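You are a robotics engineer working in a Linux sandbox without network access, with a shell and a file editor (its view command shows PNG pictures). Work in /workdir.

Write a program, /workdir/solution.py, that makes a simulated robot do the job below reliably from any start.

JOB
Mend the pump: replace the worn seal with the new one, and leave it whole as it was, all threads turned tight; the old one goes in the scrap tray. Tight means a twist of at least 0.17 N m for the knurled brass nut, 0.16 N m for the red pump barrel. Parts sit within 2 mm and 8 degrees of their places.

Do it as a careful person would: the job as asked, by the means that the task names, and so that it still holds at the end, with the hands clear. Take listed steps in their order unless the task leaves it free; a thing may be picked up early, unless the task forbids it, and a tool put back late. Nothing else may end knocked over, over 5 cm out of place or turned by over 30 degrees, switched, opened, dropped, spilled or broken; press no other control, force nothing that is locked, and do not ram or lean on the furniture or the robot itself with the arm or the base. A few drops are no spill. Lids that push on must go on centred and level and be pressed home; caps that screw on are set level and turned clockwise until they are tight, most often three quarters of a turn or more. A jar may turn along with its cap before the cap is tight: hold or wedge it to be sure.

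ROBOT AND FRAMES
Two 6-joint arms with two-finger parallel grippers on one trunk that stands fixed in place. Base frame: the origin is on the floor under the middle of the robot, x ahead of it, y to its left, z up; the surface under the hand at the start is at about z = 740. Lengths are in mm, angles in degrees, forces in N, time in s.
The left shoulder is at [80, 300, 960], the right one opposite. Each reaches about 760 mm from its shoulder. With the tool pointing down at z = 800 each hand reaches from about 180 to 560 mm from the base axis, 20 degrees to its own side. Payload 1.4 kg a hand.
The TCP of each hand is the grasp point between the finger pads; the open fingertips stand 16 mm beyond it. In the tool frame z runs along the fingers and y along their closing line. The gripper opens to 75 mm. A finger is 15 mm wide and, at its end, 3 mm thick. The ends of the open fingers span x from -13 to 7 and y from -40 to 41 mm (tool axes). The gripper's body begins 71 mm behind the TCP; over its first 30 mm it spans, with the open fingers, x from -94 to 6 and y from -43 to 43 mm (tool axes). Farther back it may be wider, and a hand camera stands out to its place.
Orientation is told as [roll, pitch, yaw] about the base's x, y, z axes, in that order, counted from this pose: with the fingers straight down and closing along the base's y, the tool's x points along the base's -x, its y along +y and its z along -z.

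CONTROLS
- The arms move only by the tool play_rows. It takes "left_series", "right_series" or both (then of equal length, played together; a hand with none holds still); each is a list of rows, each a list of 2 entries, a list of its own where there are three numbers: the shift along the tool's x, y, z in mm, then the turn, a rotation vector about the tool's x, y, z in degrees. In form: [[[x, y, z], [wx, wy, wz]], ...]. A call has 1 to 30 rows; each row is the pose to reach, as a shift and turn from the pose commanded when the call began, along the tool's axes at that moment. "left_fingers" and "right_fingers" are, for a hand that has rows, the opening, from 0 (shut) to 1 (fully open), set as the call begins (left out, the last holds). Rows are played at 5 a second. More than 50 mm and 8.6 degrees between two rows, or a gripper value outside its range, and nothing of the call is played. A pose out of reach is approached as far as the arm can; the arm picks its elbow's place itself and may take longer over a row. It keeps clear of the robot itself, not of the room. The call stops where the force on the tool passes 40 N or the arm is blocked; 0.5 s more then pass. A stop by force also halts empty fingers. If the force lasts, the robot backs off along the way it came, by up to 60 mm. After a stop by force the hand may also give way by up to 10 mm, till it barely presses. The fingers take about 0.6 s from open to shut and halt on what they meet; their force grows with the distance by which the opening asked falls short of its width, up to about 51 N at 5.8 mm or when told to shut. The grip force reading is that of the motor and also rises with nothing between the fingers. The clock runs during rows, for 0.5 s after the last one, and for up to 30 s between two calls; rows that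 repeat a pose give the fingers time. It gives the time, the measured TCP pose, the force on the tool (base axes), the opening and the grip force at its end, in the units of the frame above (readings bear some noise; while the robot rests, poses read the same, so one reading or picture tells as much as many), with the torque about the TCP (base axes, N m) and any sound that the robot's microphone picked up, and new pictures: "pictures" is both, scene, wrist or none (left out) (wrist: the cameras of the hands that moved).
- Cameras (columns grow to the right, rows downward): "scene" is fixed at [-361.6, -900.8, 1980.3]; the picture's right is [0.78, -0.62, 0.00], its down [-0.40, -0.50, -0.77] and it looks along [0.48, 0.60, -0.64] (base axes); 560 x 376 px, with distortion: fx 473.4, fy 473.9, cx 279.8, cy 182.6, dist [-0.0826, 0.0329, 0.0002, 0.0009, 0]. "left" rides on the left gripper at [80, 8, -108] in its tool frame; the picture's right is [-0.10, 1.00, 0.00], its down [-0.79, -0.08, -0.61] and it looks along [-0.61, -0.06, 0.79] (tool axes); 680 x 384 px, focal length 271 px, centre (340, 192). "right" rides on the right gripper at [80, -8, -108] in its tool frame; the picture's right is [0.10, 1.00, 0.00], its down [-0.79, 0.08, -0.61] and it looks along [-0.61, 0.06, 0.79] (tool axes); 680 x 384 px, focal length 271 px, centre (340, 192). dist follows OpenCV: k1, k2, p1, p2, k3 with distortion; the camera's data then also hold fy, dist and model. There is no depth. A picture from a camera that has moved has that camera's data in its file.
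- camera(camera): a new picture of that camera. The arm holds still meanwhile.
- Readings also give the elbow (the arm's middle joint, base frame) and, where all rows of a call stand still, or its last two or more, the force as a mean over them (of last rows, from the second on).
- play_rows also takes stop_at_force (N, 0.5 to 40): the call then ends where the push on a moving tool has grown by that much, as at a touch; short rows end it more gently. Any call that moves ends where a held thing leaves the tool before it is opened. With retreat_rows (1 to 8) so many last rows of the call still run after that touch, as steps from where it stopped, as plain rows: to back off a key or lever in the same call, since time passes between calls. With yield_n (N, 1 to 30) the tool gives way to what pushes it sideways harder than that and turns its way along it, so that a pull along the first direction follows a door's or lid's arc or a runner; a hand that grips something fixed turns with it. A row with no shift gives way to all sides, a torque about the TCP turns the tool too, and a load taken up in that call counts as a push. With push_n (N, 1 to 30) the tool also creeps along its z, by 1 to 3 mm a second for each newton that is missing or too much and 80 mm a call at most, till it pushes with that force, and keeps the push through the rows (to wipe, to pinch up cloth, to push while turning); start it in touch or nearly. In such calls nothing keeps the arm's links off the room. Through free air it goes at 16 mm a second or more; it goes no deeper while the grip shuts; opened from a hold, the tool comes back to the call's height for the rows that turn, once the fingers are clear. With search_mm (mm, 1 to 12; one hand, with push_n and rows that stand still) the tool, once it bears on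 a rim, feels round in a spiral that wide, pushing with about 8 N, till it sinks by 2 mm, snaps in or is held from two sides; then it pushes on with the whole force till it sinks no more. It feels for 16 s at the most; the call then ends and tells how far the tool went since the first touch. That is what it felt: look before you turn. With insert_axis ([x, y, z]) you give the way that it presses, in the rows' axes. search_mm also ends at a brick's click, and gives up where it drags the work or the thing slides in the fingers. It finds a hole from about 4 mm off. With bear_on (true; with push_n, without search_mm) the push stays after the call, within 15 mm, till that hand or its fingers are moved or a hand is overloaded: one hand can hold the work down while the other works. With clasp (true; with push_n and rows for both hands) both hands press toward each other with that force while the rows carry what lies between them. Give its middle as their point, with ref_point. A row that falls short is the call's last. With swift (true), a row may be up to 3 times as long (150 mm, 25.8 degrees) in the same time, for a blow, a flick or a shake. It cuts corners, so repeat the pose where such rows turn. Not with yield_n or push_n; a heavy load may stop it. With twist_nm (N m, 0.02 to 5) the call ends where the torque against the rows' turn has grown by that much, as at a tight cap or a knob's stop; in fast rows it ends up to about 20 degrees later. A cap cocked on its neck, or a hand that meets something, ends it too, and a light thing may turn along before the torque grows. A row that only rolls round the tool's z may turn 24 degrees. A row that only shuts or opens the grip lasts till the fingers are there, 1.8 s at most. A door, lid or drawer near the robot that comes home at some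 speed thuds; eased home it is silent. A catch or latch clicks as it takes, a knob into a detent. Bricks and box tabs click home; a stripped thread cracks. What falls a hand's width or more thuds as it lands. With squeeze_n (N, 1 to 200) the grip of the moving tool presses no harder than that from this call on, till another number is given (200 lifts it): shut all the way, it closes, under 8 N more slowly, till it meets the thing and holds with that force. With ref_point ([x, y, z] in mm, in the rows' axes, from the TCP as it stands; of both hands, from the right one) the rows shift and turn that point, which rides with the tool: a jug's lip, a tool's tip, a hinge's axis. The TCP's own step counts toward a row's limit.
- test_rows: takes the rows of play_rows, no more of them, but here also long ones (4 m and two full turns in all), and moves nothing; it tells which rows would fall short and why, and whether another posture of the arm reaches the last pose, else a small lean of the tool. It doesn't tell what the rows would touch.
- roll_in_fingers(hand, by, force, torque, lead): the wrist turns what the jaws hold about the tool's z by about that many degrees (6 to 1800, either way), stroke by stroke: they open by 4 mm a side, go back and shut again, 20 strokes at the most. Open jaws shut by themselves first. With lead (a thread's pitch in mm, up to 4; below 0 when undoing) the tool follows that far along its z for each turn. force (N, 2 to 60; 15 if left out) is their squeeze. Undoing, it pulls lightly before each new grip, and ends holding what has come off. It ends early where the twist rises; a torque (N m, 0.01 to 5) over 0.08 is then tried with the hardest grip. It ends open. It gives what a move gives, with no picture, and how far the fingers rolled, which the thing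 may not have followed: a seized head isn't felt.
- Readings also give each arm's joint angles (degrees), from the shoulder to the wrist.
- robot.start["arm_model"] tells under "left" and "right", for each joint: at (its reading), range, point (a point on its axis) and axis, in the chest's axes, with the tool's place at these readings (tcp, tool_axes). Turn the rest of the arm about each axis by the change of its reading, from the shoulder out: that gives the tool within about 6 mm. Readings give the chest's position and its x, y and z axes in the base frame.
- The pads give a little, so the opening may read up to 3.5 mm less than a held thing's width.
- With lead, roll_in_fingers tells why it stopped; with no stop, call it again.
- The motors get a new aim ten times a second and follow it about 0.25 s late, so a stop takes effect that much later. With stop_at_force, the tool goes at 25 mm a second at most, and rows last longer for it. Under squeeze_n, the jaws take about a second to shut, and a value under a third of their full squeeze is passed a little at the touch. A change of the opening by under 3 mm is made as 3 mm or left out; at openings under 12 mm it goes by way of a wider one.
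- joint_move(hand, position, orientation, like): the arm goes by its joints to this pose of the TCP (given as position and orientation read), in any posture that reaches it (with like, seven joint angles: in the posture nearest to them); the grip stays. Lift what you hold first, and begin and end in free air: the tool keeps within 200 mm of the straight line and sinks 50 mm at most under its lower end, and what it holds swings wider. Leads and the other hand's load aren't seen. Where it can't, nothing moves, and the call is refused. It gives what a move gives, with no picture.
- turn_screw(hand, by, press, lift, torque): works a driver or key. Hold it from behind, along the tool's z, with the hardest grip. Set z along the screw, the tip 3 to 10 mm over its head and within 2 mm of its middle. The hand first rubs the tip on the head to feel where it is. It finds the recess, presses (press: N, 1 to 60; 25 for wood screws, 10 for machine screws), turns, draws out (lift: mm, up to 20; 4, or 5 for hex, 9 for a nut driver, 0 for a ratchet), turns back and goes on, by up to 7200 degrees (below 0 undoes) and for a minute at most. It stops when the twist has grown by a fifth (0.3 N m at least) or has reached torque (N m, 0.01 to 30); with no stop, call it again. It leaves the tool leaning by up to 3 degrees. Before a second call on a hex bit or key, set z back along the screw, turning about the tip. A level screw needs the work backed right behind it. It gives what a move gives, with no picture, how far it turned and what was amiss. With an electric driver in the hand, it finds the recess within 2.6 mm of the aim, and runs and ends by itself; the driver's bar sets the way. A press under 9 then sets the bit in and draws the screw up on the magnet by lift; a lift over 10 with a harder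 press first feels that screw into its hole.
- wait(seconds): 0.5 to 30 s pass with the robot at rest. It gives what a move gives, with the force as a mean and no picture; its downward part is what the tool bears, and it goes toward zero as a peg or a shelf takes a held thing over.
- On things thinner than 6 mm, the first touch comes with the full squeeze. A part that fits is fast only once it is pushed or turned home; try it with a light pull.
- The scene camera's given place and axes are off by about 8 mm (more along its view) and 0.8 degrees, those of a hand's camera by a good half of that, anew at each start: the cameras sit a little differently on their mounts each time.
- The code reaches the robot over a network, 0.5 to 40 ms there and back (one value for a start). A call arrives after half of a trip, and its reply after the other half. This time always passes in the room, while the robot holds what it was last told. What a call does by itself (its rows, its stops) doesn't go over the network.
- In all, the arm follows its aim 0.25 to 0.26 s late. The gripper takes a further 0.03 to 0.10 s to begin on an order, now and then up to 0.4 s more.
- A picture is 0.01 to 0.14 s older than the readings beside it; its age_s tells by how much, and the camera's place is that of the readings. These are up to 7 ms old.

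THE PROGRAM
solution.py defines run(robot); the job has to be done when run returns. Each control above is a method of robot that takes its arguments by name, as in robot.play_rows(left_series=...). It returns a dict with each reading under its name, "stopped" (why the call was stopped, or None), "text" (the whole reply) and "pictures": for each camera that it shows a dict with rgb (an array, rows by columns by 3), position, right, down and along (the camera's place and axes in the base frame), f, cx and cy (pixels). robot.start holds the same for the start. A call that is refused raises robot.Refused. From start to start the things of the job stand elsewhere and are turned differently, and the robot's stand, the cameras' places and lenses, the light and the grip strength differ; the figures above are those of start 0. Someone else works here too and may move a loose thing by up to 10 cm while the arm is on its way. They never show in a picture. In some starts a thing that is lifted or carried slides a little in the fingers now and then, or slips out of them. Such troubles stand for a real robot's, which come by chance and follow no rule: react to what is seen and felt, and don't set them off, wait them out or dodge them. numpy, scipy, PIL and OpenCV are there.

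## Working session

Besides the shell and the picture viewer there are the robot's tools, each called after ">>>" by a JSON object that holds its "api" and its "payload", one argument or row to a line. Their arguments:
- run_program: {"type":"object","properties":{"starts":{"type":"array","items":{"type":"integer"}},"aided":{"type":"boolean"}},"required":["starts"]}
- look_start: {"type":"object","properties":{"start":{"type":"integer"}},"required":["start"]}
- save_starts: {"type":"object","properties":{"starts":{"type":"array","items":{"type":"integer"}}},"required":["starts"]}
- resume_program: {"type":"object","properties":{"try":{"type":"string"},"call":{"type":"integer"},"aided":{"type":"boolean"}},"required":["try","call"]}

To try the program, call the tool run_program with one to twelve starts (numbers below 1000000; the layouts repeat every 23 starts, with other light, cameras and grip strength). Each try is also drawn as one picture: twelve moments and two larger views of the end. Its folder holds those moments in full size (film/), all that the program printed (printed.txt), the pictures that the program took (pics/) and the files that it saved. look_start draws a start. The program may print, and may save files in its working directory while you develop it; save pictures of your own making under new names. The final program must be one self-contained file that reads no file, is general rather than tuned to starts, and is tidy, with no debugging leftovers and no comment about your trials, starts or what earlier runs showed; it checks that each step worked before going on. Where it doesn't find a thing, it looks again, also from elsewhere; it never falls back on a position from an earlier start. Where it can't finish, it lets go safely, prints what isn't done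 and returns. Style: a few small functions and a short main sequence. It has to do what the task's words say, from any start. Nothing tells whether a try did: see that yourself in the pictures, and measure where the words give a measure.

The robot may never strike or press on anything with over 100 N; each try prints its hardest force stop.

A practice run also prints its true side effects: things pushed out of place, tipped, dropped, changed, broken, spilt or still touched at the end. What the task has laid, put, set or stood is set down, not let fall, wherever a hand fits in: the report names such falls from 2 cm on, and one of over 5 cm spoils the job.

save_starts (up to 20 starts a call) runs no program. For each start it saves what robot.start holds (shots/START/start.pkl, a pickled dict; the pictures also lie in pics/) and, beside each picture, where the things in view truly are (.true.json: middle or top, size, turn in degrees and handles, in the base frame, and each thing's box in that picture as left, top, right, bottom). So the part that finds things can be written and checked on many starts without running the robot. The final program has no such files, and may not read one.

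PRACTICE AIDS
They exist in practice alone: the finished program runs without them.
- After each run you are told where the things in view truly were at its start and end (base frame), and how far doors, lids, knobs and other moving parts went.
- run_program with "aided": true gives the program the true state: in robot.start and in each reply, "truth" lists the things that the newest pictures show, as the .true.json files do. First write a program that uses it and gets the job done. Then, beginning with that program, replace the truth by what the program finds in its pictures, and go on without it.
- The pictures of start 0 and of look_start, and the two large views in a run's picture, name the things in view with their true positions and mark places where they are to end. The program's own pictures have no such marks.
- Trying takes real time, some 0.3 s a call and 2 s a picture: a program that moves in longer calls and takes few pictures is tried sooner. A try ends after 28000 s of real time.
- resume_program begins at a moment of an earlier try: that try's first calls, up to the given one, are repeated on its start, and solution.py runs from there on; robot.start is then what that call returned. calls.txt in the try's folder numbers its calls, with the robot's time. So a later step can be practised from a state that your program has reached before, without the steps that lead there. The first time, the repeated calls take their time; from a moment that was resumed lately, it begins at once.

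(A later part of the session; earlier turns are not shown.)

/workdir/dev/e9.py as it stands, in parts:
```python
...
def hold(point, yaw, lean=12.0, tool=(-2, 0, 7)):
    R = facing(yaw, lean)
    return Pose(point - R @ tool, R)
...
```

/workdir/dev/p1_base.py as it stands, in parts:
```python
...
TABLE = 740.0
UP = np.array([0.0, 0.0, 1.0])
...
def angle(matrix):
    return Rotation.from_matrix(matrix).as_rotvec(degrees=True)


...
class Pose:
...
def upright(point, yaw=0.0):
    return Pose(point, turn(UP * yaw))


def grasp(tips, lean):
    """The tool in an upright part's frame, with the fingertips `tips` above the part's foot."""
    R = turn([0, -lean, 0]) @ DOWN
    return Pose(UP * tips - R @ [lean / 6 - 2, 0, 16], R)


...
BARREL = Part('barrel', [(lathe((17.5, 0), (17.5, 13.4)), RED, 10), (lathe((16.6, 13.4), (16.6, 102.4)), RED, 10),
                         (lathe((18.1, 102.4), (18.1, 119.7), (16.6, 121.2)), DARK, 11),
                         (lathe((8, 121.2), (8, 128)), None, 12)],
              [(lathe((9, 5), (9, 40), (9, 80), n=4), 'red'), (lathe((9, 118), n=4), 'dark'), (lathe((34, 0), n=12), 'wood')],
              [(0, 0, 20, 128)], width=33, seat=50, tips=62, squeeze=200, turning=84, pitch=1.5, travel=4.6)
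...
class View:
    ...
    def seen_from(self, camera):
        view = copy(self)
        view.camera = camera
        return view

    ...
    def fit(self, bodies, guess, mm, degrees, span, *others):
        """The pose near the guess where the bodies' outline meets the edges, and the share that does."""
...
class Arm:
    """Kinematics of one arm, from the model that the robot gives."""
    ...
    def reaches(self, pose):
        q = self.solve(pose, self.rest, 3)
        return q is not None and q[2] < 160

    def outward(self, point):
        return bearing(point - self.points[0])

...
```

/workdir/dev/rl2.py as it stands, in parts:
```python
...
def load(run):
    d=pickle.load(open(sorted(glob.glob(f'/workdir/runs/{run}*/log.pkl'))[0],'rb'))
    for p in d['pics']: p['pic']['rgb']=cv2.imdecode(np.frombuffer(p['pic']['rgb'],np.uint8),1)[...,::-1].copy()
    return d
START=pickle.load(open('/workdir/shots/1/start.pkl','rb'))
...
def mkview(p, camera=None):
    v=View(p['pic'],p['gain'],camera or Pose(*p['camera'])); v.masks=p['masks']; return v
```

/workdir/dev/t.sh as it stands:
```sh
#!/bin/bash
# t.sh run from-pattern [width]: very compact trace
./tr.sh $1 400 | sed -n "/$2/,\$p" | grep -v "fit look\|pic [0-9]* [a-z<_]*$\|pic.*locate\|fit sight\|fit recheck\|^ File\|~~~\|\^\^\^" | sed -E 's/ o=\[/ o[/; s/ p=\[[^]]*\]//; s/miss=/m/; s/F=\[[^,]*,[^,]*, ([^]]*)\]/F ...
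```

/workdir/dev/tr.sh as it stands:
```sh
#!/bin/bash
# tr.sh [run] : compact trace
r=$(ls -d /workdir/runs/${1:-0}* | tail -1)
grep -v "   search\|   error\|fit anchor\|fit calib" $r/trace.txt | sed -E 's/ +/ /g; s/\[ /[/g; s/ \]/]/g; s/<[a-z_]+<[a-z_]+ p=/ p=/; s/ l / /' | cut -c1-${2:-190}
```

```bash
cd /workdir/dev && cat > /tmp/t.py <<'EOF'
import sys; sys.path.insert(0,'/workdir/dev')
from rl2 import *
arm=Arm(START,'left')
for P in ((477,55),(477,105),(477,155),(477,205),(527,155)):
  o=arm.outward(np.array([*P,0])); out=[]
  for z,tips,lean in ((55,84,15),(55,62,15),(55,58,21),(55,58,24),(140,-4,15),(140,-4,21)):
    ys=[y for y in range(-105,106,15) if arm.reaches(upright((*P,TABLE+z+12),o+y)@grasp(tips,lean))]
    out.append(f'{z},{tips},{lean}: {ys[0]}..{ys[-1]}')
  print(P,round(o),*out,sep=' | ')
EOF
python /tmp/t.py; ./t.sh 014 "SNAP take_off barrel" 170 | grep -v "^ *pic\|fit " | head -48
```

```text
(477, 55) | -30 | 55,84,15: -75..75 | 55,62,15: -90..90 | 55,58,21: -90..90 | 55,58,24: -90..90 | 140,-4,15: -90..90 | 140,-4,21: -75..75
(477, 105) | -25 | 55,84,15: -105..105 | 55,62,15: -105..105 | 55,58,21: -105..105 | 55,58,24: -105..105 | 140,-4,15: -105..105 | 140,-4,21: -90..90
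(477, 155) | -19 | 55,84,15: -105..105 | 55,62,15: -105..105 | 55,58,21: -105..105 | 55,58,24: -105..105 | 140,-4,15: -105..105 | 140,-4,21: -105..105
(477, 205) | -13 | 55,84,15: -105..105 | 55,62,15: -105..105 | 55,58,21: -105..105 | 55,58,24: -105..105 | 140,-4,15: -105..105 | 140,-4,21: -105..105
(527, 155) | -17 | 55,84,15: -75..75 | 55,62,15: -90..90 | 55,58,21: -90..90 | 55,58,24: -90..90 | 140,-4,15: -75..75 | 140,-4,21: -75..75
==== SNAP take_off barrel 13.4
 14.3 go o[0.2 -22. -23.2] m[0.7 -1.1 0.4] Fz=-0.9 Tz=0.03 w=74.9 g=0.1
 17.7 go o[0.2 -8.1 -10.] m[-0.2 0.3 -0.2] Fz=1.6 Tz=0.04 w=74.9 g=0.1
 19.3 go o[0.2 -8.1 -10.] m[-0.2 0.3 -0.2] Fz=1.5 Tz=0.05 w=74.9 g=0.0
 21.9 go o[-0.3 -14.9 -25.2] m[2.1 -0.2 1.2] Fz=-2.7 Tz=-0.1 w=74.9 g=0.1
 23.7 go o[-0.3 -14.9 -25.2] m[2.1 -0.2 1.2] Fz=-1.9 Tz=-0.12 w=74.9 g=0.1
 27.6 go o[0.1 -15. -100.] m[0.6 -1.2 0.3] Fz=-1.7 Tz=0.07 w=56.9 g=0.0
 29.3 go o[-0.3 -14.9 -99.8] m[0.3 -0.5 2.2] Fz=1.3 Tz=0.06 w=56.9 g=0.0
 30.9 grip o[0.1 -14.9 -100.] m[0.4 -0.1 0.7] Fz=1.7 Tz=-0.02 w=34.3 g=57.6
 37.5 go o[0. -14.6 49.9] m[1.7 2.9 1.1] Fz=-0.4 Tz=-0.09 w=34.3 g=57.4 part=[476.7 102.7 49.5]
 39.3 release o[-0.1 -14.5 49.9] m[1.3 2.7 0.9] Fz=-0.2 Tz=0.01 w=58.1 g=0.0
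 45.8 go o[0.7 -14.9 -99.8] m[-1.3 -1.3 -2.1] Fz=-0.4 Tz=0.06 w=58.1 g=0.0
 46.9 settle o[0.2 -14.9 -99.8] m[0.4 -0.4 -1.3] Fz=1.4 Tz=0.03 w=58.1 g=0.0
 48.4 grip o[0.2 -14.9 -99.8] m[0.6 -0.2 -1.4] Fz=1.4 Tz=0.04 w=34.3 g=58.2
 55.0 go o[-0.3 -14.6 49.5] m[2.2 3.1 -1.6] Fz=-1.1 Tz=-0.1 w=34.3 g=57.3 part=[476.5 102.2 52.9]
 56.7 release o[-0.4 -14.5 49.4] m[2.4 3.4 -1.9] Fz=-0.4 Tz=-0.02 w=58.1 g=0.0
 63.4 go o[0.3 -15.1 -99.6] m[-0.9 -0.9 -1.5] Fz=-0.6 Tz=0.05 w=58.1 g=0.0
 64.5 settle o[0.1 -14.9 -99.8] m[-0.1 0.6 -1.4] Fz=1.3 Tz=-0.02 w=58.1 g=0.0
 66.0 grip o[0. -14.9 -99.8] m[0.2 0.2 -1.1] Fz=2.8 Tz=0.03 w=34.3 g=58.1
 72.5 go o[-0.3 -14.8 49.5] m[1.3 2.5 -1.1] Fz=-2.0 Tz=-0.08 w=34.3 g=58.2 part=[477.5 103. 53.]
 74.3 release o[-0.4 -14.8 49.3] m[1.6 3.1 -1.6] Fz=-0.7 Tz=-0.02 w=58.1 g=0.0
 80.9 go o[0.3 -15.1 -99.6] m[-0.9 -0.6 -2.] Fz=0.8 Tz=0.1 w=58.1 g=0.1
 82.5 grip o[0.3 -15.1 -99.6] m[0.5 -0.7 -1.] Fz=-1.3 Tz=0.06 w=34.3 g=58.0
 89.1 go o[-0.4 -14.8 49.2] m[2. 2.8 -1.2] Fz=-1.3 Tz=-0.09 w=34.3 g=58.2 part=[477.1 102.6 53.7]
 90.8 release o[-0.5 -14.7 49.] m[2.2 3.2 -1.4] Fz=0.2 Tz=-0.05 w=58.5 g=0.0
 97.4 go o[0.5 -14.9 -99.8] m[-0.2 -1.2 -1.7] Fz=-1.0 Tz=0.09 w=58.5 g=0.0
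 98.5 settle o[-0. -15. -99.8] m[0.8 0.2 0.1] Fz=1.1 Tz=0.04 w=58.5 g=0.1
 100.0 grip o[-0. -15. -99.9] m[0.7 -0.1 0.6] Fz=-0.1 Tz=0.08 w=33.9 g=57.5
 106.5 go o[-0.1 -14.2 50.] m[2. 3. 0.7] Fz=-2.3 Tz=-0.14 w=33.9 g=57.7 part=[476. 101.9 52.4]
 107.5 go o[0.3 -14.1 50.3] m[3.7 3.6 13.6] Fz=-9.4 Tz=-0.14 w=33.9 g=57.4 part=[473.7 101.6 53.5]
 108.4 go o[-0. -14.2 50.3] m[2.2 4. 0.2] Fz=6.2 Tz=0.01 w=33.9 g=58.1 part=[475.7 101. 52.9]
 109.4 release o[0.1 -14.1 50.4] m[1.9 3.1 0.5] Fz=2.0 Tz=0.01 w=58.1 g=0.1
 116.2 go o[0.2 -14.9 -99.7] m[0.1 -1.4 -1.5] Fz=-2.0 Tz=0.11 w=58.1 g=0.1
 117.2 settle o[0.2 -14.9 -100.1] m[-0.3 0.4 -1.1] Fz=-0.8 Tz=0.03 w=58.1 g=0.0
 118.2 grip o[0. -15. -100.1] m[-0. -0.1 -1.5] Fz=3.2 Tz=0.05 w=34.3 g=57.8
 124.7 go o[-0.4 -14.7 49.5] m[2.2 3. -1.7] Fz=-1.8 Tz=-0.14 w=34.3 g=58.6 part=[476.8 102.1 55.4]
 125.7 go o[0.6 -14.3 49.6] m[2.9 2.7 11.5] Fz=-10.6 Tz=-0.12 w=34.3 g=58.2 part=[474.4 103.1 56.2]
 126.6 go o[0.1 -14.5 49.7] m[2.1 3. -1.6] Fz=5.1 Tz=-0.06 w=34.3 g=57.6 part=[476. 102.4 55.3]
 128.0 release o[0.1 -14.4 49.7] m[2.2 3.2 -1.7] Fz=-0.4 Tz=0.01 w=58.1 g=0.0
 134.6 go o[0. -15.1 -99.6] m[-0.4 -0.9 -1.4] Fz=-1.5 Tz=0.11 w=58.1 g=0.2
 135.5 settle o[-0.1 -15. -99.9] m[0. 1.3 -2.2] Fz=2.1 Tz=-0.02 w=58.1 g=0.0
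 136.2 settle o[-0.3 -14.9 -99.6] m[-0.2 -1.2 0.6] Fz=-1.5 Tz=0.0 w=58.1 g=0.1
 136.9 settle o[-0.3 -14.8 -99.8] m[0.5 0.5 0.1] Fz=0.0 Tz=-0.03 w=58.1 g=0.1
 138.4 grip o[-0.3 -14.9 -99.8] m[0.6 0.5 0.1] Fz=3.6 Tz=-0.03 w=34.3 g=57.5
 145.0 go o[-0.3 -14.7 49.6] m[1.9 3.5 0.1] Fz=-2.7 Tz=-0.11 w=34.3 g=57.7 part=[476.9 101.9 54.3]
 145.9 go o[0.9 -14.3 49.6] m[2.5 2.9 13.8] Fz=-9.5 Tz=-0.1 w=34.3 g=58.1 part=[474.4 103.3 54.6]
 146.9 go o[0. -14.6 49.9] m[1.7 3.2 0.2] Fz=5.9 Tz=-0.01 w=34.3 g=57.6 part=[476.6 102.4 54.2]
 148.7 release o[0.1 -14.5 49.8] m[1.9 3.4 0.1] Fz=0.7 Tz=-0.02 w=58.1 g=0.1
```

```bash
cd /workdir/dev && cat > /tmp/t.py <<'EOF'
import sys; sys.path.insert(0,'/workdir/dev')
from rl2 import *
for run,ks in (('033',(0,)),('032',(2,4)),('031',(21,24,33))):
  d=load(run)
  for k in ks:
    p=d['pics'][k]
    v=mkview(p); v.load=[]; hold=Pose(*p['hold']); mount=Pose(*p['mount'])
    for mm,deg in (((2,.5,1),(.01,3,.01)),((2,1,2),(2,3,.01)),((3,1.5,4),(2,3,.01))):
      out=[]
      for dz in (0,-9,-18,-27):
        f,s=v.seen_from(hold@mount).fit(BARREL.bodies,Pose(UP*dz),mm,deg,14)
        out.append(f'{s:.2f}@{f.p.round(1)}{angle(f.R)[:2].round(1)}')
      print(run,k,*out)
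EOF
python /tmp/t.py | sed -E 's/ +/ /g'
```

```text
033 0 0.69@[-0.8 -0.8 -5. ][-0. -0.3] 0.60@[ -3.1 -0.9 -16. ][-0. 3.1] 0.66@[ 2.6 -0.9 -22. ][-0. -3.4] 0.65@[ 2.8 -0.9 -22.3][-0. -3.2]
033 0 0.80@[-0.6 -1.5 -5.1][-0.9 -0.4] 0.79@[ -1.1 -1.6 -17.9][-0.8 0.6] 0.94@[ 2.5 -1.9 -22.2][-1. -3.1] 0.94@[ 2.6 -1.9 -22.3][-1. -3.1]
033 0 0.70@[-3.9 -1.3 -7.4][-0.7 3.9] 0.79@[ -1. -1.7 -18.1][-0.8 0.6] 0.94@[ 2.5 -1.9 -22.2][-1. -3.1] 0.94@[ 2.6 -1.9 -22.2][-1. -3.1]
032 2 0.64@[-1. -0.5 -4.8][-0. -0.2] 0.51@[ -1.7 -0.7 -16.7][-0. -1.] 0.61@[ 2.4 -0.7 -21.8][-0. -3.4] 0.62@[ 2.7 -0.6 -22.3][-0. -3.2]
032 2 0.72@[-0.6 -1.5 -5.4][-1.3 -0.1] 0.73@[ -0.9 -1.5 -18.2][-1.1 0.5] 0.88@[ 2.5 -1.6 -22.2][-1. -3.1] 0.89@[ 2.5 -1.6 -22.2][-1. -3.1]
032 2 0.73@[-0.6 -1.5 -5.4][-1.3 -0. ] 0.71@[ -0.4 -1.5 -18.8][-1.1 0.1] 0.89@[ 2.5 -1.6 -22.2][-1. -3.1] 0.89@[ 2.5 -1.6 -22.2][-1. -3.1]
032 4 0.70@[-0.5 0.2 0.9][ 0. -0.9] 0.77@[ 2.7 0.3 -15.4][ 0. -4.2] 0.79@[ 2.9 0.2 -15.8][ 0. -4.] 0.75@[ 3. 0.2 -16. ][ 0. -3.9]
032 4 0.76@[-0.7 0.5 1.2][ 0.5 -1. ] 0.93@[ 2.7 0.9 -15.6][ 0.7 -4. ] 0.94@[ 2.7 0.9 -15.6][ 0.7 -4. ] 0.93@[ 2.7 0.9 -15.6][ 0.7 -4. ]
032 4 0.76@[-0.7 0.6 1.2][ 0.5 -1. ] 0.94@[ 2.7 0.9 -15.6][ 0.7 -4. ] 0.93@[ 2.7 0.9 -15.6][ 0.7 -4. ] 0.93@[ 2.7 0.9 -15.6][ 0.7 -4. ]
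031 21 0.80@[ 0.9 0.3 -0.3][ 0. -1.9] 0.79@[ 0.9 0.3 -0.4][ 0. -1.8] 0.45@[ 5.9 0.1 -6. ][-0. -5.6] 0.37@[ 2.7 0.2 -24.6][ 0. -2.4]
031 21 0.84@[ 0.7 0.9 -0.3][ 0.8 -1.9] 0.84@[ 0.8 0.9 -0.3][ 0.8 -1.9] 0.62@[ 3.3 0.5 -2.9][ 0.3 -4.2] 0.39@[ -3.1 1.4 -18. ][1. 2.6]
031 21 0.84@[ 0.7 0.9 -0.3][ 0.8 -1.9] 0.84@[ 0.7 0.9 -0.3][ 0.8 -1.9] 0.60@[ 3. 0.6 -2.5][ 0.4 -4. ] 0.41@[ -1.8 1. -17. ][0.7 1.3]
031 24 0.79@[ 0.5 0.5 -0.1][ 0. -2.] 0.78@[ 0.5 0.5 -0.2][ 0. -1.9] 0.43@[ 3.2 0.5 -14.3][ 0. -4.5] 0.40@[ 0.4 0.5 -22.5][ 0. -1.6]
031 24 0.84@[ 0.4 1.1 -0.1][ 0.8 -2. ] 0.84@[ 0.4 1.1 -0.1][ 0.8 -2. ] 0.46@[ -0.1 1.2 -10.8][ 0.8 -1.5] 0.45@[ 0.3 1.3 -22.5][ 0.7 -1.6]
031 24 0.84@[ 0.4 1.1 -0.1][ 0.8 -2. ] 0.84@[ 0.4 1.1 -0.1][ 0.8 -2. ] 0.43@[-1.9 1.3 -8.6][0.9 0.4] 0.42@[ -1.3 1.2 -20.4][ 0.6 -0.4]
031 33 0.84@[-1. 0.1 0.2][-0. -0.9] 0.86@[-0.9 0.1 0. ][-0. -0.8] 0.45@[ 4.9 0.1 -6.3][ 0. -6.1] 0.44@[ 1.3 0.1 -22.3][-0. -2.6]
031 33 0.84@[-1. 0.1 0.2][-0. -0.9] 0.84@[-1. 0.1 0.2][-0. -0.9] 0.46@[ 3.9 0.2 -4.9][ 0.1 -5.7] 0.40@[ -0.7 0. -18.8][-0. -1.]
031 33 0.81@[-1. 0. 0.2][-0. -0.9] 0.84@[-1. 0.1 0.2][-0. -0.9] 0.65@[-0.3 -0. -0.6][-0.2 -1.7] 0.39@[ -1. 0.1 -18.5][ 0. -0.9]
```

```bash
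cd /workdir/runs && python - <<'EOF'
import pickle,glob,collections,re
c=collections.Counter()
for f in sorted(glob.glob('*/log.pkl')):
    try: d=pickle.load(open(f,'rb'))
    except Exception as e: continue
    for e in (d.get('log',[]) if isinstance(d,dict) else []):
        r=e.get('r',e) if isinstance(e,dict) else None
        if not r or 'text' not in r: continue
        if r.get('stopped'): c['STOP '+re.sub(r'-?[\d.]+','#',str(r['stopped']))[:260]]+=1
        for l in r['text'].split('\n'):
            if not l.startswith(('left_','right_','time','chest','left joints allow','right joints allow','stops so far','taken','truth')): c[re.sub(r'-?\d[\d.]*','#',l)[:260]]+=1
for k,v in c.most_common(40): print(v,k)
EOF
```

```text
3 STOP stopped in row # (left hand): the held thing left the tool; the commanded pose is now the measured one
3 stopped in row # (left hand): the held thing left the tool; the commanded pose is now the measured one
3 STOP stopped in row # (left hand): the torque grew by the amount asked; the commanded pose is now the measured one
3 stopped in row # (left hand): the torque grew by the amount asked; the commanded pose is now the measured one
1 the left tool went since the first touch: [#, #, #]
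1 heard: thud
```

```bash
cd /workdir/dev && cat > /tmp/t.py <<'EOF'
import json,numpy as np,glob
for s in range(23):
    T={}
    for f in glob.glob(f'/workdir/shots/{s}/pics/*.true.json'):
        for t in json.load(open(f))['things']: T[t['name']]=t
    c=lambda n:np.array((T[n].get('centre') or T[n]['top'])[:2]) if n in T else np.array([np.nan]*2)
    d=lambda n:np.linalg.norm(c(n)-[80,300])
    print(s,'pump',c('red pump barrel'),'seal',c('new seal'),round(d('new seal')) if 'new seal' in T else '', 'tray',c('scrap tray'),round(d('scrap tray')) if 'scrap tray' in T else '')
EOF
python /tmp/t.py
```

```text
0 pump [477. 205.] seal [575. 188.] 508 tray [501.  58.] 486
1 pump [477. 105.] seal [538.   7.] 544 tray [358. -49.] 446
2 pump [477.  55.] seal [446. 162.] 391 tray [ 432. -113.] 543
3 pump [477. 155.] seal [514. 265.] 435 tray [366.  76.] 363
4 pump [477. 105.] seal [444. 208.] 375 tray [449. -30.] 495
5 pump [477.  55.] seal [371.  50.] 384 tray [ 423. -151.] 567
6 pump [477. 105.] seal [407.  86.] 391 tray [400. -31.] 460
7 pump [477. 105.] seal [539. -72.] 591 tray [402. -56.] 480
8 pump [477. 155.] seal [468.   2.] 489 tray [552. -31.] 576
9 pump [477. 105.] seal [450. -93.] 540 tray [366.  78.] 362
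10 pump [477. 105.] seal [495. -21.] 525 tray [315. -16.] 394
11 pump [477. 105.] seal [545. -15.] 562 tray [370. -38.] 445
12 pump [477. 105.] seal [343.  26.] 380 tray [451. -69.] 523
13 pump [477. 105.] seal [490. -38.] 531 tray [388.  -1.] 431
14 pump [477. 105.] seal [350. 142.] 313 tray [472. -49.] 525
15 pump [477. 105.] seal [349. -19.] 417 tray [525. -35.] 557
16 pump [477. 105.] seal [581.  14.] 577 tray [459. -76.] 534
17 pump [477. 105.] seal [455. -77.] 532 tray [ 358. -103.] 490
18 pump [477. 105.] seal [484. -45.] 531 tray [561. 148.] 504
19 pump [477. 105.] seal [507. -90.] 578 tray [329. -32.] 415
20 pump [477. 155.] seal [503.  27.] 503 tray [419.  -8.] 458
21 pump [477. 105.] seal [355. -10.] 414 tray [467. -73.] 537
22 pump [527. 155.] seal [435. 185.] 373 tray [406.  65.] 402
```

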